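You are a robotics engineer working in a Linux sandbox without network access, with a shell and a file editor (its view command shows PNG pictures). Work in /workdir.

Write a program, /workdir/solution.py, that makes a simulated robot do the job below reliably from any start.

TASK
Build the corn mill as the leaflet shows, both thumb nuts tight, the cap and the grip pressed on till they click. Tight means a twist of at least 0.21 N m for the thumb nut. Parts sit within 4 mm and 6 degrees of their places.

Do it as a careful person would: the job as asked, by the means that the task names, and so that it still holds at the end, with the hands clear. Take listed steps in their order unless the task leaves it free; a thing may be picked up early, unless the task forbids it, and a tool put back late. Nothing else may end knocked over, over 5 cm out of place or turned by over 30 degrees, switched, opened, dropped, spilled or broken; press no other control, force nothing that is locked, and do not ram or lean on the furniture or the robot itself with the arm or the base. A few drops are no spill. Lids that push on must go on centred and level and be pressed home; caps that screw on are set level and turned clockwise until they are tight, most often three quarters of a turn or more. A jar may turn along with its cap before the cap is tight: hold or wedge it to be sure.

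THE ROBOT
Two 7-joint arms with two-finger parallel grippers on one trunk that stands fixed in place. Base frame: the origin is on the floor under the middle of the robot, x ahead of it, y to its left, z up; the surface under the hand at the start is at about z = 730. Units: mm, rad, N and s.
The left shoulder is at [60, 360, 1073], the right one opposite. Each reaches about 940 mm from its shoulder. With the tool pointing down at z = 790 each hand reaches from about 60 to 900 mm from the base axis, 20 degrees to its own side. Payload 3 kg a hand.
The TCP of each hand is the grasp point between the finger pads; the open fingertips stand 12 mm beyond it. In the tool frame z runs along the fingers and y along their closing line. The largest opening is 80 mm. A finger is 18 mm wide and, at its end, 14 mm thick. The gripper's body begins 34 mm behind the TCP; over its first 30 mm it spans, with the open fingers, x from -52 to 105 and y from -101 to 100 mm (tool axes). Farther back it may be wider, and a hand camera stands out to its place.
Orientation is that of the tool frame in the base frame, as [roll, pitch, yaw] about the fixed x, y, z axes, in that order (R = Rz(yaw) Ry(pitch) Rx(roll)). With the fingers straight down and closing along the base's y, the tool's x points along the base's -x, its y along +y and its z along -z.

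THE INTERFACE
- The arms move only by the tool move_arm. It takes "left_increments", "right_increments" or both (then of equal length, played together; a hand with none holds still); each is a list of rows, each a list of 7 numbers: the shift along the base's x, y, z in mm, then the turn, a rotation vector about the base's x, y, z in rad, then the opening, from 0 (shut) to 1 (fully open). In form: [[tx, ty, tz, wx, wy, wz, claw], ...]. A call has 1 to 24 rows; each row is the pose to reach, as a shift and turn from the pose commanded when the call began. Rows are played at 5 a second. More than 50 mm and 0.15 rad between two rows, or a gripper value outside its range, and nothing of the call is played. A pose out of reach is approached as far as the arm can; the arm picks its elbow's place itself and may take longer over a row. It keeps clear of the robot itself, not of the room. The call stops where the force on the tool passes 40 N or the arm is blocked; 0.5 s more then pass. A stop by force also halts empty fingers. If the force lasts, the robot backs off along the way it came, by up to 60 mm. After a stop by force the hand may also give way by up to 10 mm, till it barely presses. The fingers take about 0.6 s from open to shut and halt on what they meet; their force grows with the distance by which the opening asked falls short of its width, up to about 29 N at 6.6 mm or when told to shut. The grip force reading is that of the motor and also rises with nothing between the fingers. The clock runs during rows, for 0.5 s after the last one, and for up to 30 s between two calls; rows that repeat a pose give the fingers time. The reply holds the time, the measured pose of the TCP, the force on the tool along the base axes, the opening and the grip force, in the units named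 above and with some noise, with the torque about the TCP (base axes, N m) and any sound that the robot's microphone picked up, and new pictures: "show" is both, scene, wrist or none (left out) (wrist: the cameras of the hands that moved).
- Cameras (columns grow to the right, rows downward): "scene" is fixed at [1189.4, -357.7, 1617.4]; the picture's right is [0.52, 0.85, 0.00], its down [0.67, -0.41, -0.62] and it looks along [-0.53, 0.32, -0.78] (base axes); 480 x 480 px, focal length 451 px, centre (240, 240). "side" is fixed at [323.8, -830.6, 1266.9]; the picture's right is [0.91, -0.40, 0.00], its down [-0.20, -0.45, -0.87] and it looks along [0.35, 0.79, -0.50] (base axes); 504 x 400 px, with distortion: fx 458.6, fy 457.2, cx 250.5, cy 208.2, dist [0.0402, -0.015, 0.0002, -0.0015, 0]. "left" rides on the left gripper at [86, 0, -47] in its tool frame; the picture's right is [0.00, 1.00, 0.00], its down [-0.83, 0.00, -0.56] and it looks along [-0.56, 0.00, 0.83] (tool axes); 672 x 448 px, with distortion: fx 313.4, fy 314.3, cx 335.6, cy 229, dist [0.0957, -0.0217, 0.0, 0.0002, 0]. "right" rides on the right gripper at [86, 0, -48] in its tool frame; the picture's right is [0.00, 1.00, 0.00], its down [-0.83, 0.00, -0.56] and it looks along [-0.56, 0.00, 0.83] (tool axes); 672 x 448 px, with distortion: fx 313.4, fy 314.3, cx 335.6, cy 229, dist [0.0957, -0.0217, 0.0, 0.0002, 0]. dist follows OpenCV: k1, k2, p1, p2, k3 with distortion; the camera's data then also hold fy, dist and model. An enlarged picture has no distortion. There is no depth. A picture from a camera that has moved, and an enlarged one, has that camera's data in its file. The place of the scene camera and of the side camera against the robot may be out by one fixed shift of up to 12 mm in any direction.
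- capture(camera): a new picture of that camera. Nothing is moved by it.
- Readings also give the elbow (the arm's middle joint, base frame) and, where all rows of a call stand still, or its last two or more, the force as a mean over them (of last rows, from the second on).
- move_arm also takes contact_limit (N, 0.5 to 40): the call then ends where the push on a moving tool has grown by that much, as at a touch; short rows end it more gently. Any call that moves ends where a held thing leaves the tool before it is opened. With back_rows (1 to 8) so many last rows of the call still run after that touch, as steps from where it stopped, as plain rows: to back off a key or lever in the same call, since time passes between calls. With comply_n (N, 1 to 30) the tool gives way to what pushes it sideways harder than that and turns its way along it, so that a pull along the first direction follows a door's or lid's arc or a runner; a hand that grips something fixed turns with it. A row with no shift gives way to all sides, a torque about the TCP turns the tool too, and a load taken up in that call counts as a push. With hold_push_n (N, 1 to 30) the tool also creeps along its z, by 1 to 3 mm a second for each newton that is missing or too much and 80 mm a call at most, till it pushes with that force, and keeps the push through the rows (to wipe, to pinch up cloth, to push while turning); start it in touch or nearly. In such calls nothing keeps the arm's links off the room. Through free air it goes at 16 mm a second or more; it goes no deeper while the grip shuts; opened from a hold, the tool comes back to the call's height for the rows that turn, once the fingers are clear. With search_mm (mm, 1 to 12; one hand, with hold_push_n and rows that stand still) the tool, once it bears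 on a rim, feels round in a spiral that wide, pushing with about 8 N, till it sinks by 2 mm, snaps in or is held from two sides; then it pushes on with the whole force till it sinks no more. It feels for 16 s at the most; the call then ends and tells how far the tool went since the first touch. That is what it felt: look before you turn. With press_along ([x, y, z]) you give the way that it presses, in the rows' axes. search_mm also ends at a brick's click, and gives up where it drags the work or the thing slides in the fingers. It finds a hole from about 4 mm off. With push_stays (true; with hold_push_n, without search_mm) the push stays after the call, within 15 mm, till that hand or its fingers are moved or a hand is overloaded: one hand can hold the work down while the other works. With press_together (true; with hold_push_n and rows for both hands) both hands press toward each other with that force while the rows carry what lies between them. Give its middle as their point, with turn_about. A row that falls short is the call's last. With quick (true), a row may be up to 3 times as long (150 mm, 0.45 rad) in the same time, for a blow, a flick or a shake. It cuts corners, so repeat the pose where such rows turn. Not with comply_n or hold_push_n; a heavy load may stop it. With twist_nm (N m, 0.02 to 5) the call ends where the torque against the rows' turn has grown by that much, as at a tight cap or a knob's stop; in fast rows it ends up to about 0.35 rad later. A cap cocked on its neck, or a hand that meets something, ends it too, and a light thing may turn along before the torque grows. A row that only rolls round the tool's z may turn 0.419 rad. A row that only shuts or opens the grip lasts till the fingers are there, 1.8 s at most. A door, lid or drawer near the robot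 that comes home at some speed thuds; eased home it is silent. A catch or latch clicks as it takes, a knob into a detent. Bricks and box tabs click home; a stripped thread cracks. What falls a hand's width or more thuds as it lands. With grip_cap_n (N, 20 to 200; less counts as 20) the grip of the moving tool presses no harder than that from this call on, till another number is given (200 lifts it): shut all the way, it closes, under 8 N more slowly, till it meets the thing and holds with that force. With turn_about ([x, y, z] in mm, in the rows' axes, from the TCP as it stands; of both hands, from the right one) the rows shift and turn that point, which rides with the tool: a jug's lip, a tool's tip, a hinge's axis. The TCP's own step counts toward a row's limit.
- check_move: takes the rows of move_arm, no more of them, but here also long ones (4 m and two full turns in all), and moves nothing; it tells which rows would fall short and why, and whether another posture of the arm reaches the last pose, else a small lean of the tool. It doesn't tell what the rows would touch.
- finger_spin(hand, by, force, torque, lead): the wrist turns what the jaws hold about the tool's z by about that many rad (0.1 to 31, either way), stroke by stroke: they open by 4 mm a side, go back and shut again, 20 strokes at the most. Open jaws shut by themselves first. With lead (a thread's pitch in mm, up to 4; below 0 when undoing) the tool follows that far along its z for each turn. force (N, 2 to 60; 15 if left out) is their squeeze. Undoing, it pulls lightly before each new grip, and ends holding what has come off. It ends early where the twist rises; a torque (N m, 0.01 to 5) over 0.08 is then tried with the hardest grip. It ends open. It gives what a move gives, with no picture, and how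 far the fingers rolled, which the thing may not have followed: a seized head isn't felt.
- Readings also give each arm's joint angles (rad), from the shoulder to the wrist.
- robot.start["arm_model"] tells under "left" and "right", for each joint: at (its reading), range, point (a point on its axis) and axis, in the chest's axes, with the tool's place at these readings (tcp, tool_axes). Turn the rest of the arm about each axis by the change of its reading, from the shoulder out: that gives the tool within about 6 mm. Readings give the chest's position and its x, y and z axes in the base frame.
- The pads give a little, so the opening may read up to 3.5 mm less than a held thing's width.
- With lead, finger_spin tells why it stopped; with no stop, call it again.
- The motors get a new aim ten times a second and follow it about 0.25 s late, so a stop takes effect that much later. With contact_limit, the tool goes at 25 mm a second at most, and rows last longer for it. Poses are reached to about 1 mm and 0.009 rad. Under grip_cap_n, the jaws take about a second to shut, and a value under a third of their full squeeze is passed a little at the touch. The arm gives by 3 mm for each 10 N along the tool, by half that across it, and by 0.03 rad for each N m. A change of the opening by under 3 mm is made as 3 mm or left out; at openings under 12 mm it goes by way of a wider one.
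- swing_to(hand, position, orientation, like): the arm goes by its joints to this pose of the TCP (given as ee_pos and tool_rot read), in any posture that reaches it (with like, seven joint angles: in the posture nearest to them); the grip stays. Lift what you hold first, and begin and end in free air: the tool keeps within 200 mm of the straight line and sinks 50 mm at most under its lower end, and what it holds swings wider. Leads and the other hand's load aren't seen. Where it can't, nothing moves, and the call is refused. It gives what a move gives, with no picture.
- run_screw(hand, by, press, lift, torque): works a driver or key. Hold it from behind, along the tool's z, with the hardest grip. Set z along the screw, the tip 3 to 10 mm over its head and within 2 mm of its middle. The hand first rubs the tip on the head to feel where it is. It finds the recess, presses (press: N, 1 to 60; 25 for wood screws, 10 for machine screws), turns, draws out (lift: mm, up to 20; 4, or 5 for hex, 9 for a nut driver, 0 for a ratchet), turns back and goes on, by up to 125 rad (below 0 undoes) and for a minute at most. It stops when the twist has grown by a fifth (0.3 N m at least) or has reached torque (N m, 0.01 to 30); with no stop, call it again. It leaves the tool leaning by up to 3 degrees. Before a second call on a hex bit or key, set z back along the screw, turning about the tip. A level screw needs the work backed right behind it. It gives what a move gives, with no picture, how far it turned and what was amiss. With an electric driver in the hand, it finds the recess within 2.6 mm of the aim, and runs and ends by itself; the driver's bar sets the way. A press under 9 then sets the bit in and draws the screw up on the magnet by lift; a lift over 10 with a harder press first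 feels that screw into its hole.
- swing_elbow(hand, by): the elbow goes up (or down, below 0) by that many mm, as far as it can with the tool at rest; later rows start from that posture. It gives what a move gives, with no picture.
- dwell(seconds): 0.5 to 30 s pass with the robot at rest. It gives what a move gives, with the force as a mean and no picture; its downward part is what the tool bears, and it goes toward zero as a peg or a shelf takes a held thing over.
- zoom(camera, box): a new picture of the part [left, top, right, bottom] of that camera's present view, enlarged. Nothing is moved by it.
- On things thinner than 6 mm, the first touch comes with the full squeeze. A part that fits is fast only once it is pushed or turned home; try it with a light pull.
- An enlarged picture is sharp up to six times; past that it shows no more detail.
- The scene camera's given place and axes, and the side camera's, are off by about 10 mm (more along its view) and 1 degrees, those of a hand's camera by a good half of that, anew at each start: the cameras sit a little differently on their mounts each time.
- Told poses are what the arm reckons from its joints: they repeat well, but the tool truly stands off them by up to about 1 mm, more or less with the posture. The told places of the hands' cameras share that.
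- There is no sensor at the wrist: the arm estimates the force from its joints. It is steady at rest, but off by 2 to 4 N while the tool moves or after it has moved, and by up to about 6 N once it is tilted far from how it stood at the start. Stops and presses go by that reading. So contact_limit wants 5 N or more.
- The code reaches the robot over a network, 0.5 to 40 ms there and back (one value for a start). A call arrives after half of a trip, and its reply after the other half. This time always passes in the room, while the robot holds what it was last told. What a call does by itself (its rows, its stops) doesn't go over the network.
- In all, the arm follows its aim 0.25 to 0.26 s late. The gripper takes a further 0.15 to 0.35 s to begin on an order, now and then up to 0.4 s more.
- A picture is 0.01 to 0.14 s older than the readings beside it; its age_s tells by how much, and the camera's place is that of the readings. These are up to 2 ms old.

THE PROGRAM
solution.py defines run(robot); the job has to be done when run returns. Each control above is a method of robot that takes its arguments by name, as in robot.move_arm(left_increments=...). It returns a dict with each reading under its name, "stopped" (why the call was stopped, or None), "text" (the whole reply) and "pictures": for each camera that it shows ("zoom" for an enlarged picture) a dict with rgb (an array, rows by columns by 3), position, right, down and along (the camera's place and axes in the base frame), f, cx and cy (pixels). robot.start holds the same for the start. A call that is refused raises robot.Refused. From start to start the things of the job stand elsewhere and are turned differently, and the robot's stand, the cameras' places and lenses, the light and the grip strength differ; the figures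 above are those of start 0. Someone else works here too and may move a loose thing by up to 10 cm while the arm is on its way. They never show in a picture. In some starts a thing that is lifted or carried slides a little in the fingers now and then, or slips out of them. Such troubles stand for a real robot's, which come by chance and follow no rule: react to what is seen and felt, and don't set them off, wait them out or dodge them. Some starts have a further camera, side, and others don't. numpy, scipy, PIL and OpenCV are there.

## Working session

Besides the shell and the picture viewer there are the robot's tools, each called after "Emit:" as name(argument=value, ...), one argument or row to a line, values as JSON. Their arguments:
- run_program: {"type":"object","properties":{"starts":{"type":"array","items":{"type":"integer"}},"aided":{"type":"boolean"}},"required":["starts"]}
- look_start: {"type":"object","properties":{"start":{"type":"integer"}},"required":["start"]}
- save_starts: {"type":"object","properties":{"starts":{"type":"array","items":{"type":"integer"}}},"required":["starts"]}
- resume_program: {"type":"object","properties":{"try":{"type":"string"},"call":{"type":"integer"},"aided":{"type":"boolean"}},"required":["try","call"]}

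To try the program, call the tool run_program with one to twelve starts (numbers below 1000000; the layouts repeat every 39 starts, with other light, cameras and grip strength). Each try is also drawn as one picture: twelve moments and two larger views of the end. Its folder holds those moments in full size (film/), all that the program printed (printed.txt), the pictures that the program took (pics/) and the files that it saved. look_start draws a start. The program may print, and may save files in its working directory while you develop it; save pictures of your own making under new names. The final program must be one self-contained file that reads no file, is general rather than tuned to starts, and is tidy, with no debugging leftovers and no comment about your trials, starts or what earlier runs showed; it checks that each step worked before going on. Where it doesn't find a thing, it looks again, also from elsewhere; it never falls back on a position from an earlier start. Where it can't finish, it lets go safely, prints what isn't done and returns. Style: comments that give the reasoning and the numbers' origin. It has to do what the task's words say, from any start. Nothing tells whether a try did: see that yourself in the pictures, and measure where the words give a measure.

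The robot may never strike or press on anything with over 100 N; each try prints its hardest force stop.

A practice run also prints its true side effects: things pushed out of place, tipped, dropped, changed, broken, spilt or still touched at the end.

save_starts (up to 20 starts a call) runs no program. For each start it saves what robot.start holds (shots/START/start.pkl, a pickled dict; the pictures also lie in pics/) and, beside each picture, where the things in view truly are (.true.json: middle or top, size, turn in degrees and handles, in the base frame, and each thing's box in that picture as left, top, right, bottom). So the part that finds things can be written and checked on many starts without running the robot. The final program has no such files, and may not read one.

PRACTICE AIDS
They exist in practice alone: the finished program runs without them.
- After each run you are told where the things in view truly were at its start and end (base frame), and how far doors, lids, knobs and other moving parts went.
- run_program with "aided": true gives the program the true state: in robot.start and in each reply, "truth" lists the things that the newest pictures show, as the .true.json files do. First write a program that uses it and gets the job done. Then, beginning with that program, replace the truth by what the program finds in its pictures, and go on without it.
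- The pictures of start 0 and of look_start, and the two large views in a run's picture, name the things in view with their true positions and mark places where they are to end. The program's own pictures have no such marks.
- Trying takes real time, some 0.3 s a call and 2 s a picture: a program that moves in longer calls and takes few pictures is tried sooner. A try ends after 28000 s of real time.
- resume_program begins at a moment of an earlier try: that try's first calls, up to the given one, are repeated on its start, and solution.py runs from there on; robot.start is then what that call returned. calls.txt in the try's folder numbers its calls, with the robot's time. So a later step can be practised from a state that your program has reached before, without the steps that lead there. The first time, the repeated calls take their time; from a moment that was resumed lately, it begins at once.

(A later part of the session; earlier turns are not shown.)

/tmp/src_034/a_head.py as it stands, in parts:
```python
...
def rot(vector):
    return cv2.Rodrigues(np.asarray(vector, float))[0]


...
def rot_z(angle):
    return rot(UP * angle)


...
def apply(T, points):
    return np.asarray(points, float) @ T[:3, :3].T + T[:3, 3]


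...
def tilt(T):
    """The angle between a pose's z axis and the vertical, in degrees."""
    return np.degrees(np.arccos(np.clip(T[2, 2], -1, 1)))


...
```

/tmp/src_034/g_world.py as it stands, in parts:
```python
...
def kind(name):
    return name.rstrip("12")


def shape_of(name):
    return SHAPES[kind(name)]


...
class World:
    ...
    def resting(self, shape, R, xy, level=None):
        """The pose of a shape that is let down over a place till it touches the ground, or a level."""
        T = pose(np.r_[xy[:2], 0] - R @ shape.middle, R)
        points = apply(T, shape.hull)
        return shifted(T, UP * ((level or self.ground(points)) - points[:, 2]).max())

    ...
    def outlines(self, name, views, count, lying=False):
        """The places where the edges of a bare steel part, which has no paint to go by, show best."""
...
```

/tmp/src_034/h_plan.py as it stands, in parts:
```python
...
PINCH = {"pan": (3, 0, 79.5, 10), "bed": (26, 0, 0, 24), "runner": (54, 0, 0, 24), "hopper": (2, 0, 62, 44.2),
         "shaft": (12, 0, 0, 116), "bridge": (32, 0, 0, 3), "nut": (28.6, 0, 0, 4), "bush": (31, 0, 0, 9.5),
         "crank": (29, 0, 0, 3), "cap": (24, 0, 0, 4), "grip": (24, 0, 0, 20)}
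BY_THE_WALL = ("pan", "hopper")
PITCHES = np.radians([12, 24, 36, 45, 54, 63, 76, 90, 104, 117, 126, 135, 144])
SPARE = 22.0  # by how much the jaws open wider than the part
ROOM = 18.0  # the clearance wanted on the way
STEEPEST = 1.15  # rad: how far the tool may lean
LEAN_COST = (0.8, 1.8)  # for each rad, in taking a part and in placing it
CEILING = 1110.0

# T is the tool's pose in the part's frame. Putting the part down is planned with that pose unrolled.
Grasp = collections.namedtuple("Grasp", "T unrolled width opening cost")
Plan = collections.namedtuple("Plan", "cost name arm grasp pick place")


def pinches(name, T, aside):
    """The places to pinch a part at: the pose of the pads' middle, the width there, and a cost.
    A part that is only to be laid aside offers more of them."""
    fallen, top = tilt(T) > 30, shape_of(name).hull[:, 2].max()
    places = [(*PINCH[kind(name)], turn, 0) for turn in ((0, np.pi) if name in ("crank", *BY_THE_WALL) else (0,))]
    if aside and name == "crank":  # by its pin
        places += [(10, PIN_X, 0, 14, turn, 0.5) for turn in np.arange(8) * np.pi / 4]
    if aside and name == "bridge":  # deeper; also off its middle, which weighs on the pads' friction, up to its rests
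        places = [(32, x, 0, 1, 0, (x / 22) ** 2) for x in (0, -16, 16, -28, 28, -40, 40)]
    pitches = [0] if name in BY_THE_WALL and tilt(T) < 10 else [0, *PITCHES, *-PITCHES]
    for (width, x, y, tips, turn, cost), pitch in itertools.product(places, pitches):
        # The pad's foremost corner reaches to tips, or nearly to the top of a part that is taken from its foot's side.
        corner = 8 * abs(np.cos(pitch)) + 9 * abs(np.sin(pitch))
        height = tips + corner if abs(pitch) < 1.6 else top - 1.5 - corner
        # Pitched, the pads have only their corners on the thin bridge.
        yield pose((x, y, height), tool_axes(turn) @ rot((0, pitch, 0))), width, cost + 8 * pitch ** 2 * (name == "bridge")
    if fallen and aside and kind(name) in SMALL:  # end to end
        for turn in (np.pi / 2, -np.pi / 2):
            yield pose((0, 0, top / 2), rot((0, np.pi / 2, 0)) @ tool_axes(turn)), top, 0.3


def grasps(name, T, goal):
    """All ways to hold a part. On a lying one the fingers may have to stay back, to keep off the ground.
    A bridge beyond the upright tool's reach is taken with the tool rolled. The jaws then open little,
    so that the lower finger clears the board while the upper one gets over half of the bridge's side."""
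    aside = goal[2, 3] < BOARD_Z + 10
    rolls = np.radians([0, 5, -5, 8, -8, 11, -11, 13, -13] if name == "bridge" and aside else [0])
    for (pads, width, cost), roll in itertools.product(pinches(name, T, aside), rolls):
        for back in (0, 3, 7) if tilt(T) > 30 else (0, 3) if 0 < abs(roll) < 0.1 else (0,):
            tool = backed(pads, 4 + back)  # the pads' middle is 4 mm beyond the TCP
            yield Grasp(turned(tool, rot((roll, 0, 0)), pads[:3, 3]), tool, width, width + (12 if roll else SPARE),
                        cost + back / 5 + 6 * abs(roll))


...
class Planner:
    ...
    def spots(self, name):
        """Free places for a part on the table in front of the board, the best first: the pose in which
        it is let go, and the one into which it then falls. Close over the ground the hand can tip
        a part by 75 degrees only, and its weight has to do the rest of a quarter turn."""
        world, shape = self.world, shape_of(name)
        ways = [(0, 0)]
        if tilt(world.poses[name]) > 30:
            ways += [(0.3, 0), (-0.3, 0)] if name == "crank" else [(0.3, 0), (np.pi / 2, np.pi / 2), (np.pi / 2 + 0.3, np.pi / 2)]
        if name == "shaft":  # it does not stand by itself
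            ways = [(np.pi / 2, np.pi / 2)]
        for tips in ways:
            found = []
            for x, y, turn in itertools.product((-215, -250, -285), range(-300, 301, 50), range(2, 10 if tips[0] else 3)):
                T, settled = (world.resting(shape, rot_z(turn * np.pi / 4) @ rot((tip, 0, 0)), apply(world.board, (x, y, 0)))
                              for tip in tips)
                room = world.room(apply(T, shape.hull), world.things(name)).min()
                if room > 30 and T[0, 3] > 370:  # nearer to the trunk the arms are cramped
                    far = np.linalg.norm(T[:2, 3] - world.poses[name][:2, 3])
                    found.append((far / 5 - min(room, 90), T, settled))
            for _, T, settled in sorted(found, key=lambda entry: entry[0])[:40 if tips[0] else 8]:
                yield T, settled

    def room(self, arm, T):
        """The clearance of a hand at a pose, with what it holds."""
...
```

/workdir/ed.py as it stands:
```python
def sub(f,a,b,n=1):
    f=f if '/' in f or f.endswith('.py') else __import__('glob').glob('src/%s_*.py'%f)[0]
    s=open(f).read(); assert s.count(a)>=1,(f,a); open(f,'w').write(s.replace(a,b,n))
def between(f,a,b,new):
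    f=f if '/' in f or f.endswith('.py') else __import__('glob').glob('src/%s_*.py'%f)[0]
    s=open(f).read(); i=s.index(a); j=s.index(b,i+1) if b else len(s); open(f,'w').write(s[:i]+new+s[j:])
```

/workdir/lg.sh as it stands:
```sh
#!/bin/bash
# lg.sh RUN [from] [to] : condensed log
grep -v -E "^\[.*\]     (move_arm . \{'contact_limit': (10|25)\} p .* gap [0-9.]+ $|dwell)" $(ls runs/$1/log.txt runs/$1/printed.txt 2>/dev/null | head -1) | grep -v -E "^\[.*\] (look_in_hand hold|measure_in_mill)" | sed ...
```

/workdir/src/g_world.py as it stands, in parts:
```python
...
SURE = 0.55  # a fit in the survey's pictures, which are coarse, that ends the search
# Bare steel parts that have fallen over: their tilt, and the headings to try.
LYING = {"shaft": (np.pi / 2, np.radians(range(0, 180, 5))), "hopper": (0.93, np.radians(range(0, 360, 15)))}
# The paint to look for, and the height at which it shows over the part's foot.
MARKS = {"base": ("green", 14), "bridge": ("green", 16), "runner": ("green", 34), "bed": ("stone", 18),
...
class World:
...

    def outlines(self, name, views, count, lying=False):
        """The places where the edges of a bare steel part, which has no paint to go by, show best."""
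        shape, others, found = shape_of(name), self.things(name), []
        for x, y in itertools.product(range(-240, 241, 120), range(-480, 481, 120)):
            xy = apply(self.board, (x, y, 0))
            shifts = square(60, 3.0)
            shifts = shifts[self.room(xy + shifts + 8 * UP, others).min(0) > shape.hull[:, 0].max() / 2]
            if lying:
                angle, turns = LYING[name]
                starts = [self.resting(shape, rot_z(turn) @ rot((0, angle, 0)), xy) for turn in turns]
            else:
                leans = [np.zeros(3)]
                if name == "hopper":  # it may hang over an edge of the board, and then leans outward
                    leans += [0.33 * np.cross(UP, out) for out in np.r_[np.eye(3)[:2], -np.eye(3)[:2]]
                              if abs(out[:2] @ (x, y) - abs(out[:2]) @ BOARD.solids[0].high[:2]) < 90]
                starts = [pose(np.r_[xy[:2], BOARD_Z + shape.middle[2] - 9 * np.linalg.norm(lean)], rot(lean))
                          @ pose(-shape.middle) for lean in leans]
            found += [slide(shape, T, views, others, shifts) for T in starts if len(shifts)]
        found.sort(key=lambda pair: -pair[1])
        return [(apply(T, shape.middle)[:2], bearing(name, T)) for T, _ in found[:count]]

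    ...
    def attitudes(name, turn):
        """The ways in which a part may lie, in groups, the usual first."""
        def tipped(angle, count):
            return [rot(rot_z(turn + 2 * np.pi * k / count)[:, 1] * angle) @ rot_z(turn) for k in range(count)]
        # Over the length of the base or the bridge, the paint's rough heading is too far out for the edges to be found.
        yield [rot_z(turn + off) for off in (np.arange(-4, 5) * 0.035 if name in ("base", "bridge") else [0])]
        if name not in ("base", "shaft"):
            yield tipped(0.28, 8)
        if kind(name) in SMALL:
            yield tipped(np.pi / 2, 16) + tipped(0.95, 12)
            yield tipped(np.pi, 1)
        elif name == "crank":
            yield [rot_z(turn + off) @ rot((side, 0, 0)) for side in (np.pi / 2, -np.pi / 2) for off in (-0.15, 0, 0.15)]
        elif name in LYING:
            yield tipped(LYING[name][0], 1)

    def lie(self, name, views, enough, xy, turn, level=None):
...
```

```bash
cd /workdir; ./lg.sh 034_start42 1 400 | awk -F'[[ ]' '$2>=108 && $2<=200' | cut -c1-200; tail -qn1 runs/034_*/log.txt
```

```text
[110 462s] fit 22 look_in_hand runner at [568.5 -59.5 897.9] tilt 0.3 d=[0.13 -0.82 -0.46] r=[0. 0.1 -0.1] q 0.89 
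[111 464s] fit 23 look_at_mill base at [600.7 -25.8 741.6] tilt 0.0 d=[1.34 -0.62 -0.3 ] r=[-0. -0. 0.5] q 0.89 
[112 466s] fit 24 look_at_mill bed at [599.8 -25.6 781.4] tilt 0.1 d=[-1.18 0.51 0.21] r=[0. -0. 0.] q 0.95 
[115 479s] move_arm l {'contact_limit': 7.0} p [600. -25. 841.9] F [-1.1, -1.6, 0.2] gap 52.7 stopped in row 1 (left hand): TOUCH
[115 479s] lower foot h 62.2 off [1. -0.82]
[118 485s] fit 25 measure_in_mill runner at [600.5 -26.4 803.5] tilt 0.2 d=[-0.34 0.04 -0.13] r=[0.1 0.2 -0. ] q 0.90 
[118 486s] plan hopper hopper right cost 0.22 pick [519. -226. 798.] yaw 26 lean 0 place [548. 6. 882.] yaw 59 lean 0
[118 486s] ==== pick hopper right cost 0.22 pick [519. -226. 798.] yaw 26 lean 0 place [548. 6. 882.] yaw 59 lean 0
[121 495s] fit 26 refit hopper at [546.1 -281.7 741.6] tilt 0.1 d=[0.11 0.21 -0.36] r=[0. -0. 0.] q 0.88 
[126 518s] move_arm r {} p [598.6 2. 975.8] F [-2.4, -0.4, -0.3] gap 0.0 stopped in row 11 (right hand): the held thing left the tool; the commanded pose is now the measured one
[126 518s] Trouble: the hopper slipped out of the fingers
[129 525s] ==== take_stock hopper
[156 590s] fit 27 follow_mill base at [599.5 -25.4 741.8] tilt 0.0 d=[-1.21 0.43 0.19] r=[0. 0. -0.5] q 0.73 
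[156 590s] follow_mill q 0.73 [599.52 -25.35 741.81]
[156 592s] find nut2 q0.00 NONE
[156 695s] find hopper q0.45 [776. 67. 780.] t53
[160 741s] fit 28 refit hopper at [760.2 68.4 759.4] tilt 46.8 d=[4.19 0.78 -5.95] r=[-0.7 -6.1 0.5] q 0.17 
[160 741s] fit 29 lie hopper at [768.7 69. 742.5] tilt 0.0 d=[0.26 0.27 0.52] r=[-0. 0. 0.] q 0.14 
[160 742s] fit 30 lie hopper at [776. 69.7 747.7] tilt 15.5 d=[-3.21 12.03 -3.02] r=[8.5 26.2 -1.4] q 0.20 
[160 742s] fit 31 lie hopper at [765.7 75.7 767.6] tilt 53.3 d=[0.81 -0.89 0.32] r=[-1.3 -0. 1.7] q 0.19 
[160 742s] TROUBLE in inspect the hopper is not where it was
[160 742s] Trouble: the hopper is not where it was
[164 754s] ==== take_stock hopper
[191 818s] fit 32 follow_mill base at [599.1 -24.9 742.3] tilt 0.0 d=[-0.4 0.43 0.45] r=[0. 0. -0.] q 0.63 
[191 818s] follow_mill q 0.63 [599.12 -24.92 742.26]
[191 820s] find nut2 q0.00 NONE
[191 939s] find hopper q0.44 [783. -52. 784.] t50
[195 994s] fit 33 refit hopper at [764.6 -49.6 766.4] tilt 46.8 d=[0.43 2.1 -1.49] r=[2. -3.3 -2.3] q 0.18 
[195 994s] fit 34 lie hopper at [775.6 -52. 741.7] tilt 0.0 d=[-0.21 -0.4 -0.29] r=[-0. -0. -0.] q 0.21 
[195 995s] fit 35 lie hopper at [781.9 -58.7 750.7] tilt 15.5 d=[-0.38 0.75 -0.04] r=[0.8 0. 0.1] q 0.26 
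[195 995s] fit 36 lie hopper at [771.2 -45.5 766.4] tilt 52.3 d=[0.37 -1.3 -0.81] r=[-1.3 -1. 1.8] q 0.16 
[195 995s] TROUBLE in inspect the hopper is not where it was
[195 995s] Trouble: the hopper is not where it was
[199 1009s] ==== take_stock hopper
[356 1607s] end 15:45:27
[350 1587s] end 15:45:15
[378 2050s] end 15:52:11
[430 1903s] end 15:49:46
[368 1694s] end 15:46:13
[398 1731s] end 15:46:56
```

View /workdir/runs/034_start42/film.png

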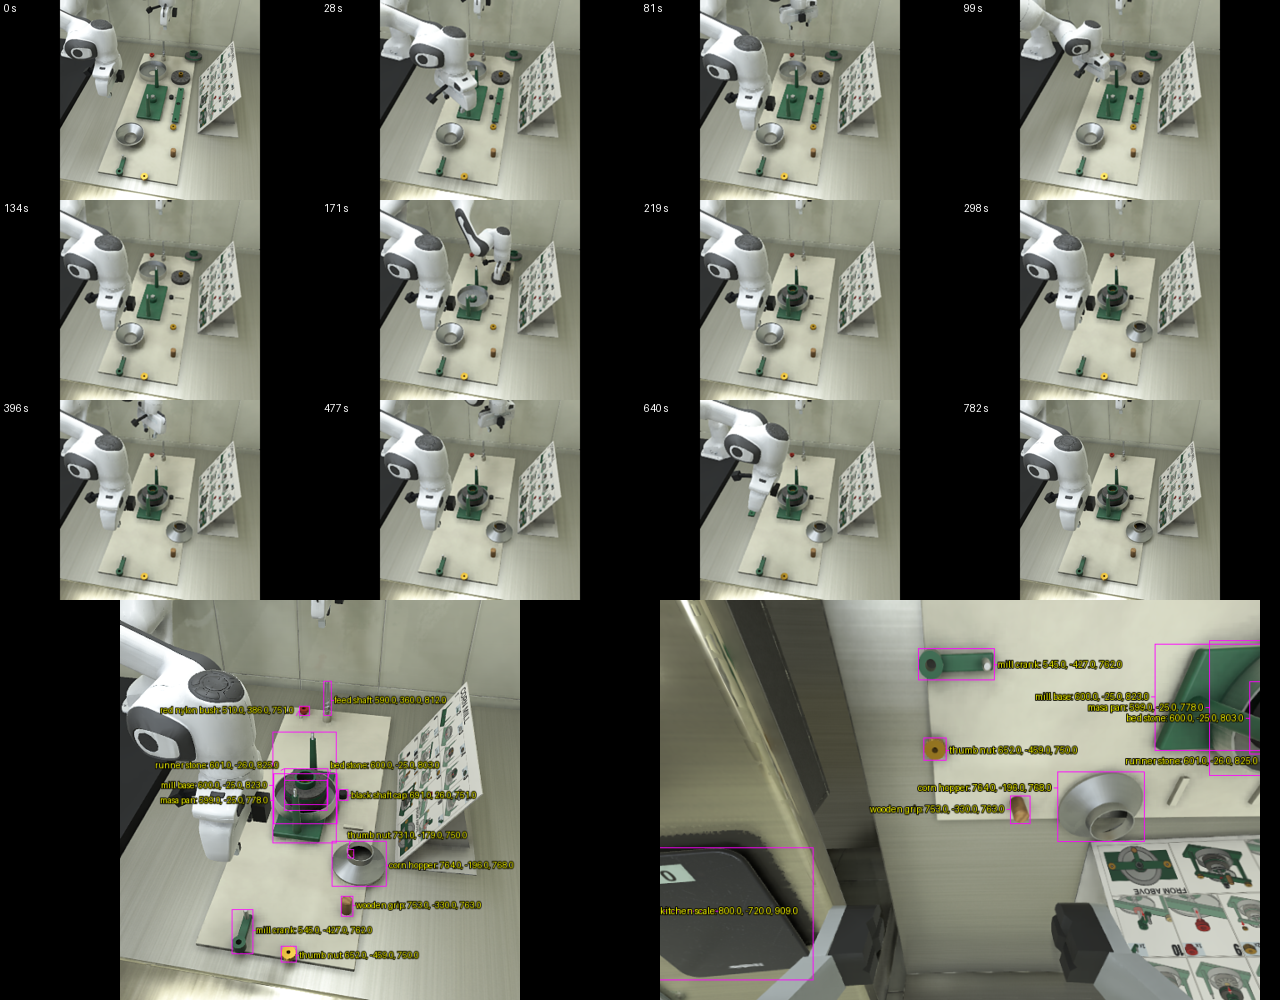

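```bash
cd /workdir && for d in runs/0[2-3]*; do f=$d/log.txt; [ -f $f ] || f=$d/printed.txt; n=$(grep -c "left the tool" $f); s=$(grep -E "Trouble: .*slipped" $f | sed -E 's/ +/ /g' | cut -c1-60 | tr '\n' ';'); echo "$d $n $s"; done | awk '$2>0 || NF>2'; ls runs | tr '\n' ' '; grep -E "^12[1-9] " runs/034_start42/moves.log | cut -c1-260
```

```text
runs/023_start0 1 <run_path>.Trouble: the crank slipped out of the fingers;
runs/025_start0 3 Trouble: the bridge slipped out of the fingers;Trouble: the hopper slipped out of the fingers;Trouble: the hopper slipped out of the fingers;
runs/026_start12 2 Trouble: the bridge slipped out of the fingers;Trouble: the runner slipped out of the fingers;
runs/026_start4 1 Trouble: the bed slipped out of the fingers;
runs/029_start14 2 [ 75 362s] Trouble: the pan slipped out of the fingers;[179 631s] Trouble: the runner slipped out of the fingers;
runs/029_start26 1 [178 519s] Trouble: the nut1 slipped out of the fingers;
runs/029_start4 3 [123 368s] Trouble: the hopper slipped out of the fingers;[190 561s] Trouble: the bridge slipped out of the fingers;[290 962s] Trouble: the nut2 slipped out of the fingers;
runs/030_start21 1 [ 93 366s] Trouble: the bridge slipped out of the fingers;
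runs/030_start29 2 [ 58 253s] Trouble: the bridge slipped out of the fingers;
runs/030_start34 1 [ 58 273s] Trouble: the bridge slipped out of the fingers;
runs/031_start34 1 
runs/033_start68 1 [ 69 302s] Trouble: the pan slipped out of the fingers;
runs/033_start73 1 [100 412s] Trouble: the runner slipped out of the fingers;
runs/034_start42 1 [126 518s] Trouble: the hopper slipped out of the fingers;
runs/034_start50 1 [352 1736s] Trouble: the grip slipped out of the fingers;
003_start0 004_start0 005_start0 006_start0 007_start0 008_start0 009_start0 009_start1 010_start11 010_start13 010_start18 010_start22 010_start29 010_start34 010_start36 010_start4 011_start0 012_start0 013_start0 014_start0 015_start0 016_start0 017_start0 018_start0 019_start0 020_start0 021_start0 022_start0 023_start0 024_start0 025_start0 025_start1 026_start12 026_start14 026_start2 026_start26 026_start4 026_start8 027_start4 028_start8 029_start0 029_start12 029_start14 029_start21 029_start26 029_start4 030_start11 030_start14 030_start16 030_start21 030_start29 030_start3 030_start33 030_start34 031_start34 032_start34 033_start45 033_start60 033_start68 033_start72 033_start73 033_start77 034_start116 034_start40 034_start42 034_start50 034_start52 034_start75 122 move_arm r rows 3 last [  0.58  -1.18 -65.76  -0.     0.    -0.     0.3 ] | p [519.2, -226.7, 797.5] rot [3.14, -0.007, -2.686] q [0.009, 0.368, 0.234, 2.445, -0.243, 0.354, 0.002] elbow [248.1, -338.9, 1339.0] F [-0.6, 0.5, 0.4] gap 23.8 t 225.1
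123 move_arm r rows 2 last [-0.32  0.72  0.34  0.   -0.01 -0.    0.3 ] | p [518.8, -225.6, 798.6] rot [-3.142, 0.002, -2.686] q [0.014, 0.363, 0.232, 2.452, -0.246, 0.342, 0.009] elbow [247.0, -339.1, 1339.9] F [-1.2, -0.1, 0.2] gap 23.8 t 226.1
124 move_arm r rows 1 last [0. 0. 0. 0. 0. 0. 0.] | p [518.8, -225.6, 798.1] rot [-3.142, 0.002, -2.686] q [0.014, 0.365, 0.232, 2.45, -0.248, 0.342, 0.009] elbow [247.0, -339.1, 1339.9] F [-1.0, 0.5, -0.5] gap 2.0 t 227.2
125 move_arm r rows 1 last [ 0.  0. 35. -0.  0.  0.  0.] | p [518.5, -226.1, 832.7] rot [3.14, 0.002, -2.686] q [-0.023, 0.267, 0.281, 2.47, -0.178, 0.419, -0.044] elbow [219.9, -341.1, 1357.1] F [-0.5, -0.3, -2.3] gap 2.0 t 229.1
126 move_arm r rows 13 last [ 80.53 230.49  96.13  -0.     0.     0.57   0.  ] | p [598.6, 2.0, 975.8] rot [-3.141, -0.003, -2.123] q [0.185, 0.436, 0.461, 1.772, -0.229, 0.99, -0.284] elbow [249.9, -287.1, 1328.0] F [-2.4, -0.4, -0.3] gap 0.0 t 232.1
127 move_arm r rows 1 last [0.   0.   0.   0.   0.   0.   0.28] | p [598.5, 1.8, 975.8] rot [-3.141, -0.003, -2.123] q [0.185, 0.436, 0.459, 1.773, -0.229, 0.988, -0.284] elbow [249.9, -287.1, 1328.0] F [-2.3, -0.2, -0.3] gap 22.1 t 233.2
128 move_arm r rows 11 last [ -18.5  -426.97  104.2     0.     -0.     -1.02    0.28] | p [579.5, -425.3, 1080.7] rot [3.142, -0.002, 3.14] q [-0.239, -0.077, 0.113, 2.133, 0.009, 1.086, -0.131] elbow [118.1, -365.1, 1394.1] F [-1.5, 0.4, -0.8] gap 22.1 t 236.
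129 move_arm l rows 1 last [0.   0.   0.   0.   0.   0.   0.93] | p [580.4, 374.9, 1080.2] rot [-3.139, -0.004, 3.14] q [-0.094, -0.086, 0.065, 2.145, 0.009, 1.086, -0.038] elbow [115.0, 359.8, 1395.0] F [0.1, 0.3, 0.9] gap 74.8 t 236.8
```

```bash
cd /workdir && grep -h -B0 -E "left the tool" runs/0[1-3]*/log.txt runs/0[1-3]*/printed.txt 2>/dev/null | sed -E 's/ +/ /g' | cut -c1-200; ./lg.sh 034_start50 1 600 | awk -F'[[ ]' '$2>=335' | cut -c1-170
```

```text
[ 93 366s] move_arm r {'contact_limit': 25} p [721.8 -25.8 779.6] F [0.0, -1.9, 0.8] M [-0.09, -0.04, -0.2] gap 0.0 stopped in row 1 (right hand): the held thing left the tool; the commanded pose is n
--
[ 58 253s] move_arm l {'contact_limit': 25} p [834.1 74.7 781.4] F [-1.0, 1.3, -1.7] M [-0.05, -0.06, -0.09] gap 0.0 stopped in row 1 (left hand): the held thing left the tool; the commanded pose is n
--
[124 448s] move_arm l {} p [845.2 121.9 772.1] F [-0.4, 0.9, 1.4] M [-0.21, 0.01, -0.17] gap 0.0 stopped in row 1 (left hand): the held thing left the tool; the commanded pose is now the measured one
--
[ 58 273s] move_arm l {'contact_limit': 25} p [834.1 43.3 790.3] F [-1.4, -0.7, 0.9] M [0.09, -0.08, 0.01] gap 0.0 stopped in row 1 (left hand): the held thing left the tool; the commanded pose is now
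--
[ 60 62s] move_arm l {} p [765.4 55.1 941.8] F [1.1, -0.1, 0.6] M [0.18, -0.11, 0.08] gap 0.0 heard: thud | stopped in row 6 (left hand): the held thing left the tool; the commanded pose is now the me
--
[ 69 302s] move_arm l {'contact_limit': 25} p [519.7 294. 798.9] F [0.6, 1.4, -1.0] M [-0.11, 0.05, 0.14] gap 0.0 stopped in row 1 (left hand): the held thing left the tool; the commanded pose is now 
--
[100 412s] move_arm l {} p [849.8 371.1 959. ] F [3.0, 0.8, 1.0] M [-0.05, 0.27, 0.16] gap 0.0 heard: thud | stopped in row 5 (left hand): the held thing left the tool; the commanded pose is now the m
--
[126 518s] move_arm r {} p [598.6 2. 975.8] F [-2.4, -0.4, -0.3] M [0.12, -0.17, 0.0] gap 0.0 stopped in row 11 (right hand): the held thing left the tool; the commanded pose is now the measured one
--
[352 1736s] move_arm r {} p [660.6 -86.9 953. ] F [-0.7, 0.8, -0.3] M [-0.14, -0.17, -0.1] gap 0.0 heard: thud | stopped in row 6 (right hand): the held thing left the tool; the commanded pose is now 
--
[245 593s] move_arm r {} p [ 506.1 -112. 794.3] F [-0.7, -0.4, -0.7] M [-0.16, -0.08, 0.04] gap 17.7 right joints allow a turn about the tool's z of: [2.443, -4.712] | stopped in row 3 (right hand): t
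--
<run_path>.Trouble: stopped in row 3 (right hand): the held thing left the tool; the commanded pose is now the measured one
--
[235 68s] move_arm r {} p [ 584.9 -360.4 878.7] F [-1.2, -1.5, 0.0] M [0.07, -0.11, 0.03] gap 0.0 stopped in row 5 (right hand): the held thing left the tool; the commanded pose is now the measured on
--
[ 61 192s] move_arm r {} p [380.6 -29.5 824.1] F [-1.0, -1.1, -0.3] M [0.02, -0.07, 0.07] gap 0.0 heard: thud | stopped in row 16 (right hand): the held thing left the tool; the commanded pose is now 
--
[203 542s] move_arm r {} p [521.7 -73.9 937.5] F [-2.2, -1.0, -0.3] M [0.02, -0.24, 0.02] gap 0.0 heard: thud | stopped in row 8 (right hand): the held thing left the tool; the commanded pose is now t
--
[237 641s] move_arm r {'contact_limit': 25} p [ 507.1 -100.1 827.5] F [-1.6, 0.4, 0.5] M [-0.17, -0.14, -0.08] gap 0.0 stopped in row 1 (right hand): the held thing left the tool; the commanded pose i
--
[ 65 224s] move_arm l {} p [370.7 225.5 771.8] F [0.6, 1.4, -1.0] M [0.07, 0.05, 0.15] gap 21.8 stopped in row 18 (left hand): the held thing left the tool; the commanded pose is now the measured one
--
[135 400s] move_arm l {} p [774.9 470.7 923.9] F [-0.3, 0.9, -2.2] M [-0.06, 0.02, 0.12] gap 0.0 stopped in row 3 (left hand): the held thing left the tool; the commanded pose is now the measured one
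--
[ 88 284s] move_arm l {} p [748.2 96.2 884.6] F [0.0, 0.2, -0.6] M [0.09, 0.15, 0.05] gap 0.0 heard: thud | stopped in row 5 (left hand): the held thing left the tool; the commanded pose is now the me
--
[ 75 362s] move_arm l {'contact_limit': 25} p [606.3 203.4 798.9] F [0.8, -1.0, -0.8] M [0.09, -0.03, -0.08] gap 0.0 stopped in row 1 (left hand): the held thing left the tool; the commanded pose is n
--
[179 631s] move_arm l {} p [730.5 292.6 927.5] F [1.0, -1.0, 0.2] M [0.17, 0.13, -0.07] gap 0.0 heard: thud | stopped in row 6 (left hand): the held thing left the tool; the commanded pose is now the 
--
[178 519s] move_arm r {'contact_limit': 25} p [ 670.6 -188.5 785.1] F [-0.5, 0.1, 0.6] M [0.05, -0.15, -0.21] gap 0.0 stopped in row 1 (right hand): the held thing left the tool; the commanded pose is
--
[123 368s] move_arm r {} p [ 594.8 -232. 944.5] F [1.8, -3.1, 1.3] M [0.47, 0.17, -0.01] gap 0.0 stopped in row 4 (right hand): the held thing left the tool; the commanded pose is now the measured one
--
[190 561s] move_arm l {'contact_limit': 25} p [456.2 -27.6 777.2] F [1.8, -0.7, -1.0] M [0.23, 0.19, -0.07] gap 0.0 stopped in row 1 (left hand): the held thing left the tool; the commanded pose is no
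--
[290 962s] move_arm r {'contact_limit': 25} p [ 673.6 -486.4 771.9] F [-1.7, -3.1, -0.3] M [0.27, -0.09, -0.03] gap 0.0 stopped in row 1 (right hand): the held thing left the tool; the commanded pose 
[336 1705s] move_arm r {'contact_limit': 7.0} p [649.1 75.1 941. ] F [0.4, 1.4, 1.3] gap 23.0 stopped in row 1 (right hand): TOUCH
[336 1705s] lower foot h 183.5 off [-0.26 0.16]
[339 1709s] fit 81 measure_in_mill cap at [649.2 74.6 925.5] tilt 0.1 d=[0.12 -0.06 0.54] r=[-0.1 -0. -0. ] q 0.90 
[343 1713s] move_arm r {'contact_limit': 7.0} p [649.7 75.2 956. ] F [0.0, 0.4, -0.2] gap 0.0 stopped in row 2 (right hand): TOUCH
[344 1720s] move_arm r {'hold_push_n': 26} p [650.6 75.7 954.6] F [-4.3, -2.5, 26.5] gap 0.0 heard: snap
[346 1723s] plan grip grip right cost 0.35 pick [726. -154. 774.] yaw -13 lean 0 place [586. 75. 950.] yaw 32 lean 0
[346 1723s] ==== pick grip right cost 0.35 pick [726. -154. 774.] yaw -13 lean 0 place [586. 75. 950.] yaw 32 lean 0
[348 1727s] fit 82 refit grip at [725.3 -154.9 741.9] tilt 0.2 d=[-0.82 -0.85 -0.06] r=[0.2 0.1 -0. ] q 0.90 
[352 1736s] move_arm r {} p [660.6 -86.9 953. ] F [-0.7, 0.8, -0.3] gap 0.0 heard: thud | stopped in row 6 (right hand): the held thing left the tool; the commanded pose 
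[352 1736s] Trouble: the grip slipped out of the fingers
[355 1739s] swing_to r {'hand': 'right'} p [579.6 -324.8 1080. ] F [0.1, 1.4, 0.2] gap 22.0 
[356 1740s] ==== take_stock grip
[383 1782s] fit 83 follow_mill base at [649.3 74.7 741.9] tilt 0.0 d=[-0.13 0.62 -0.07] r=[-0. -0. -0.1] q 0.73 
[383 1782s] follow_mill q 0.73 [649.28 74.72 741.92]
[383 1786s] fit 84 follow_crank crank at [649.8 75.7 901.3] tilt 2.3 d=[-0.32 0.53 -1.05] r=[0.2 0.3 1.4] q 0.61 
[383 1788s] find grip q0.73 [737. -155. 752.] t86
[385 1801s] fit 85 refit grip at [754.3 -168.7 752. ] tilt 94.4 d=[1.41 -0.63 1.1 ] r=[-5.2 -6.2 -0.3] q 0.81 
[385 1801s] fit 86 lie grip at [730. -153.3 738.1] tilt 0.0 d=[2.27 -1.53 -3.92] r=[-0. -0. 0.] q 0.32 
[385 1801s] fit 87 lie grip at [737.4 -152.2 740.4] tilt 16.4 d=[3.87 -1.02 -4.91] r=[0.7 -0.3 0.2] q 0.52 
[385 1801s] fit 88 lie grip at [720.5 -142. 754. ] tilt 90.1 d=[-0.03 -0.6 0.04] r=[0.1 0.1 0.5] q 0.96 
[385 1801s] inspect grip right t90
[385 1802s] plan grip grip right cost 3.66 pick [747. -163. 758.] yaw -39 lean 27 place [585. 71. 951.] yaw 65 lean 63
[385 1802s] ==== pick grip right cost 3.66 pick [747. -163. 758.] yaw -39 lean 27 place [585. 71. 951.] yaw 65 lean 63
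[387 1804s] fit 89 refit grip at [720.8 -142.6 753.1] tilt 89.2 d=[0.3 -0.6 -0.91] r=[-0.5 -0.6 0.1] q 0.97 
[393 1827s] fit 90 look_in_hand grip at [581.9 67.7 972.3] tilt 63.0 d=[-1.16 -0.84 0.79] r=[0.1 -0. -0.4] q 0.96 
[394 1829s] fit 91 look_at_mill base at [649. 74.4 742.3] tilt 0.0 d=[-0.27 -0.3 0.36] r=[0. -0. 0.1] q 0.82
[395 1833s] fit 92 look_at_mill crank at [649. 74.7 902.6] tilt 2.7 d=[-0.91 -0.13 -0.12] r=[-0.6 -0. 1.9] q 0.84
[397 1840s] swing_to r {'hand': 'right'} p [529.4 57.6 994.1] F [-2.6, 1.2, -2.3] gap 23.0 
[399 1843s] fit 93 look_in_hand grip at [581.8 71.6 960. ] tilt 2.6 d=[0.13 -1.22 0.23] r=[-0.1 -0.1 0.1] q 0.97 
[401 1849s] move_arm r {'contact_limit': 7.0} p [581.7 71.3 949.1] F [-2.1, 2.4, -0.2] gap 23.0 
[401 1849s] lower foot h 172.9 off [0.67 -0.42]
[402 1850s] fit 94 look_in_hand grip at [583.4 72.3 915.1] tilt 2.7 d=[-0.41 0.25 0.02] r=[0.1 -0. -0.1] q 0.87 
[405 1855s] fit 95 measure_in_mill grip at [583.8 71.1 912.7] tilt 3.5 d=[0.41 -1.15 -2.55] r=[-3. -1.6 0. ] q 0.87 
[409 1863s] move_arm r {'contact_limit': 7.0} p [582.9 74.8 966.9] F [0.2, 0.4, -0.2] gap 0.0 stopped in row 2 (right hand): TOUCH
[410 1871s] move_arm r {'hold_push_n': 26} p [582. 77. 963.7] F [-6.3, -0.2, 26.2] gap 0.0 heard: snap
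[414 1877s] fit 96 measure_in_mill cap at [646.7 74.6 924.4] tilt 2.0 d=[-2.17 -0.28 -0.92] r=[-0.4 -2. -0. ] q 0.85 
[414 1877s] look_over cap [-0.18 -2.34 182.08]
[417 1881s] move_arm r {'contact_limit': 7.0} p [646.4 74.5 940.1] F [0.3, 1.5, 1.3] gap 45.5 
[422 1893s] fit 97 measure_in_mill cap at [649.4 75.3 924.3] tilt 1.1 d=[-0.29 0.87 -1.02] r=[-0.7 -0.8 -0. ] q 0.86 
[422 1893s] look_over cap [-0.87 0.41 181.98]
[424 1896s] fit 98 measure_in_mill grip at [585.3 73.2 911.9] tilt 3.2 d=[-1.56 2.28 -0.35] r=[0.1 -3.2 -0. ] q 0.85
[424 1896s] look_over grip [1.17 -63.71 169.65]
[427 1901s] swing_to r {'hand': 'right'} p [580.1 -324.4 1080.1] F [0.0, 1.6, -0.8] gap 45.2 
[430 1903s] end 15:49:46
```

```bash
cd /workdir && cat tplan.py | head -50; ls runs/034_start42/*.pkl; python3 - <<'E'
from ed import *
# search
sub('g',"""# Bare steel parts that have fallen over: their tilt, and the headings to try.
LYING = {"shaft": (np.pi / 2, np.radians(range(0, 180, 5))), "hopper": (0.93, np.radians(range(0, 360, 15)))}
""","""# Bare steel parts that have fallen over: the tilts in which they rest, and the headings to try, in degrees.
LYING = {"shaft": [(90, range(0, 180, 5))], "hopper": [(180, [0]), (53, range(0, 360, 15))], "pan": [(180, [0])]}
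""")
sub('g',"def outlines(self, name, views, count, lying=False):","def outlines(self, name, views, count, lying=None):")
sub('g',"""                angle, turns = LYING[name]
                starts = [self.resting(shape, rot_z(turn) @ rot((0, angle, 0)), xy) for turn in turns]
""","""                angle, turns = map(np.radians, lying)
                starts = [self.resting(shape, rot_z(turn) @ rot((0, angle, 0)), xy) for turn in turns]
""")
sub('g',"""            yield [rot_z(turn + off) @ rot((side, 0, 0)) for side in (np.pi / 2, -np.pi / 2) for off in (-0.15, 0, 0.15)]
        elif name in LYING:
            yield tipped(LYING[name][0], 1)
""","""            # On its side, or upside down on its hub and its pin; the paint does not tell its ends apart then.
            for tips in ([rot((side, 0, 0)) for side in (np.pi / 2, -np.pi / 2)], [rot((0, -0.26, 0)) @ rot((np.pi, 0, 0))]):
                yield [rot_z(turn + end + off) @ tip for tip in tips for end in (0, np.pi) for off in (-0.15, 0, 0.15)]
        for degrees, _ in LYING.get(name, ()):
            yield tipped(np.radians(degrees), 1)
            if degrees == 180:  # on top of something
                yield tipped(np.pi - 0.17, 8)
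""")
sub('g',"""        if name in LYING:
            yield from self.outlines(name, views, 3, lying=True)
""","""        for lying in LYING.get(name, ()):
            yield from self.outlines(name, views, 3, lying)
""")
# grasps
sub('h',"""BY_THE_WALL = ("pan", "hopper")
""","""BY_THE_WALL = ("pan", "hopper")
# Upside down, their walls are out of reach: the pan is then pinched from its hole to its side, the hopper by its neck.
OVERTURNED = {"pan": (59.4, 0, 52.3, 18), "hopper": (63, 0, 0, 17)}
""")
sub('h',"""    places = [(*PINCH[kind(name)], turn, 0) for turn in ((0, np.pi) if name in ("crank", *BY_THE_WALL) else (0,))]
""","""    pinch, pitches = PINCH[kind(name)], [0] if name in BY_THE_WALL and tilt(T) < 10 else [0, *PITCHES, *-PITCHES]
    if name in OVERTURNED and tilt(T) > 100:
        pinch, top, pitches = OVERTURNED[name], OVERTURNED[name][3], [pitch for pitch in pitches if abs(pitch) > 2]
    places = [(*pinch, turn, 0) for turn in ((0, np.pi) if name in ("crank", *BY_THE_WALL) else (0,))]
""")
sub('h',"""    pitches = [0] if name in BY_THE_WALL and tilt(T) < 10 else [0, *PITCHES, *-PITCHES]
    for (width""","""    for (width""")
sub('h',"""tool, width, width + (12 if roll else SPARE),
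                        cost + back / 5 + 6 * abs(roll))""","""tool, width,
                        min(width + (12 if roll else SPARE), 80.0), cost + back / 5 + 6 * abs(roll))""")
sub('h',"""CEILING = 1110.0
""","""CEILING = 1110.0
# Close over the ground the hand can tip a part by 75 degrees only, and the part's weight has to do the rest.
# These are the turns about its x and y at which a fallen part may be let go, each with the one that it falls into.
TOPPLES = {"pan": [((17, 0), (0, 0)), ((74, 0), (0, 0))], "hopper": [((17, 0), (0, 0)), ((92, 0), (53, 0))],
           "crank": [((17, 0), (0, 0)), ((-17, 0), (0, 0)), ((0, -90), (90, 0))]}
TOPPLE = [((17, 0), (0, 0)), ((90, 0), (90, 0)), ((107, 0), (90, 0))]  # for the others
""")
between('h','''        """Free places for a part on the table''','''                room = world.room(apply(T, shape.hull)''','''        """Free places for a part on the table in front of the board, the best first: the pose in which
        it is let go, and the one into which it then falls."""
        world, shape = self.world, shape_of(name)
        ways = [((0, 0), (0, 0))] + (TOPPLES.get(name, TOPPLE) if tilt(world.poses[name]) > 30 else [])
        if name == "shaft":  # it does not stand by itself
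            ways = [((90, 0), (90, 0))]
        for tips in ways:
            found, tipped = [], any(tips[0])
            for x, y, turn in itertools.product((-215, -250, -285), range(-300, 301, 50), range(2, 10 if tipped else 3)):
                T, settled = (world.resting(shape, rot_z(turn * np.pi / 4) @ rot(np.radians([*tip, 0])),
                                            apply(world.board, (x, y, 0))) for tip in tips)
''')
sub('h',"[:40 if tips[0] else 8]","[:40 if tipped else 8]")
E
sed -n '/def spots/,/def room/p' src/h_plan.py; cat ed.py
```

```text
from dev import *
import sys,time
o = lambda T: '(%s y%.0f l%.0f)' % (','.join('%d'%v for v in T[:3, 3]), np.degrees(yaw_and_lean(T[:3, :3])[0]), np.degrees(leaning(T)))
def show(p): return 'NONE' if not p else '%s %s %.1f %s>%s'%(p.name,p.arm.side[0],p.cost,o(p.pick@p.grasp.T),o(p.place@p.grasp.T))
def world_of(s):
    r=Rb(); r.start=pickle.load(open(f'shots/{s}/start.pkl','rb')); B=Builder(r); W=B.world; k=1
    bd=([t for t in truth(s) if 'board' in t['name']]+[dict(centre=np.add(t['centre'],(20,0,0)),yaw=0) for t in truth(s) if 'base' in t['name']])[0]; W.board=pose((*bd['centre'][:2],742),rot_z(np.radians(wrap(bd['yaw'],90))))
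    for a,b,c in true_poses(s):
        if a=='nut':
            if k>2 or (k==2 and np.linalg.norm((W.poses['nut1']-b)[:2,3])<5): continue
            a+=str(k); k+=1
        if c>3:   # tilt direction: the one that lies best on the ground
            sh=shape_of(a); m=apply(b,sh.middle); opts=[turned(b,rot(rot_z(t)[:,1]*np.radians(c)),m) for t in np.radians(np.arange(0,360,10))]
            b=min(opts,key=lambda T:abs((apply(T,np.r_[sh.hull,sh.skin])[:,2]-W.ground(apply(T,np.r_[sh.hull,sh.skin]))).min()))
        W.poses[a]=b
    lf=[t for t in truth(s) if 'leaflet' in t['name']]
    R=rot_z(-np.pi/2)@rot((np.radians(60),0,0)); W.fixtures=[(Shape(Box('paper',(-260,260),(0,300),(-260,0))),pose(W.board[:3,3]+(215,0,-12),R))]
    W.fixtures.append((SOCKET,W.poses['shaft']))
    for a in B.arms: a.home[1,3]=W.board[1,3]+a.sign*400; a.T=a.home; a.p=a.T[:3,3]; a.white=np.ones(3)
    return B
if __name__=='__main__':
  for s in map(int,sys.argv[1:]):
    B=world_of(s); W=B.world; t0=time.time(); out=[]
    for n in (reversed(STEPS) if __import__('os').environ.get('REV') else STEPS):
        for k in range(3):
            T=W.poses[n]
            if np.linalg.norm((T-W.poses['base'])[:2,3])>280 or B.plan_in_turn(n,T): break
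            p=B.plan_room(n); out.append('early %s'%show(p))
            if not p: break
            W.poses[p.name]=p.place
    for n in STEPS:
        for k in range(3):
            p=B.planner.plan(n,W.poses[n],B.goal(n))
            if p: break
            p2=B.plan_room(n); out.append('** %s t%.0f aside %s'%(n,tilt(W.poses[n]),show(p2)))
            if not p2: break
            T=p2.place; tl=tilt(T); want=0 if tl<45 else 90
            W.poses[p2.name]=W.resting(shape_of(p2.name),rot(unit(np.cross(T[:3,2],UP)+1e-9)*np.radians(tl-want))@T[:3,:3],apply(T,shape_of(p2.name).middle))
        if p and (p.cost>2.5 or leaning(p.place@p.grasp.T)>.3 or leaning(p.pick@p.grasp.T)>.4): out.append('t%.0f %s'%(tilt(W.poses[n]),show(p)))
        W.poses[n]=B.seat(n); W.built.append(n)
    print(s,'%.0fs'%(time.time()-t0),' | '.join(out),flush=True)
runs/034_start42/fits.pkl
runs/034_start42/state_053_bridge.pkl
runs/034_start42/state_065_pan.pkl
runs/034_start42/state_083_bed.pkl
runs/034_start42/state_101_runner.pkl
runs/034_start42/state_118_hopper.pkl
runs/034_start42/state_129_stock_hopper.pkl
runs/034_start42/state_164_stock_hopper.pkl
runs/034_start42/state_199_stock_hopper.pkl
runs/034_start42/state_234_stock_hopper.pkl
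runs/034_start42/state_270_stock_hopper.pkl
runs/034_start42/state_305_stock_hopper.pkl
runs/034_start42/state_340_stock_hopper.pkl
runs/034_start42/survey.pkl
    def spots(self, name):
        """Free places for a part on the table in front of the board, the best first: the pose in which
        it is let go, and the one into which it then falls."""
        world, shape = self.world, shape_of(name)
        ways = [((0, 0), (0, 0))] + (TOPPLES.get(name, TOPPLE) if tilt(world.poses[name]) > 30 else [])
        if name == "shaft":  # it does not stand by itself
            ways = [((90, 0), (90, 0))]
        for tips in ways:
            found, tipped = [], any(tips[0])
            for x, y, turn in itertools.product((-215, -250, -285), range(-300, 301, 50), range(2, 10 if tipped else 3)):
                T, settled = (world.resting(shape, rot_z(turn * np.pi / 4) @ rot(np.radians([*tip, 0])),
                                            apply(world.board, (x, y, 0))) for tip in tips)
                room = world.room(apply(T, shape.hull), world.things(name)).min()
                if room > 30 and T[0, 3] > 370:  # nearer to the trunk the arms are cramped
                    far = np.linalg.norm(T[:2, 3] - world.poses[name][:2, 3])
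                    found.append((far / 5 - min(room, 90), T, settled))
            for _, T, settled in sorted(found, key=lambda entry: entry[0])[:40 if tipped else 8]:
                yield T, settled

    def room(self, arm, T):
def sub(f,a,b,n=1):
    f=f if '/' in f or f.endswith('.py') else __import__('glob').glob('src/%s_*.py'%f)[0]
    s=open(f).read(); assert s.count(a)>=1,(f,a); open(f,'w').write(s.replace(a,b,n))
def between(f,a,b,new):
    f=f if '/' in f or f.endswith('.py') else __import__('glob').glob('src/%s_*.py'%f)[0]
    s=open(f).read(); i=s.index(a); j=s.index(b,i+1) if b else len(s); open(f,'w').write(s[:i]+new+s[j:])
```

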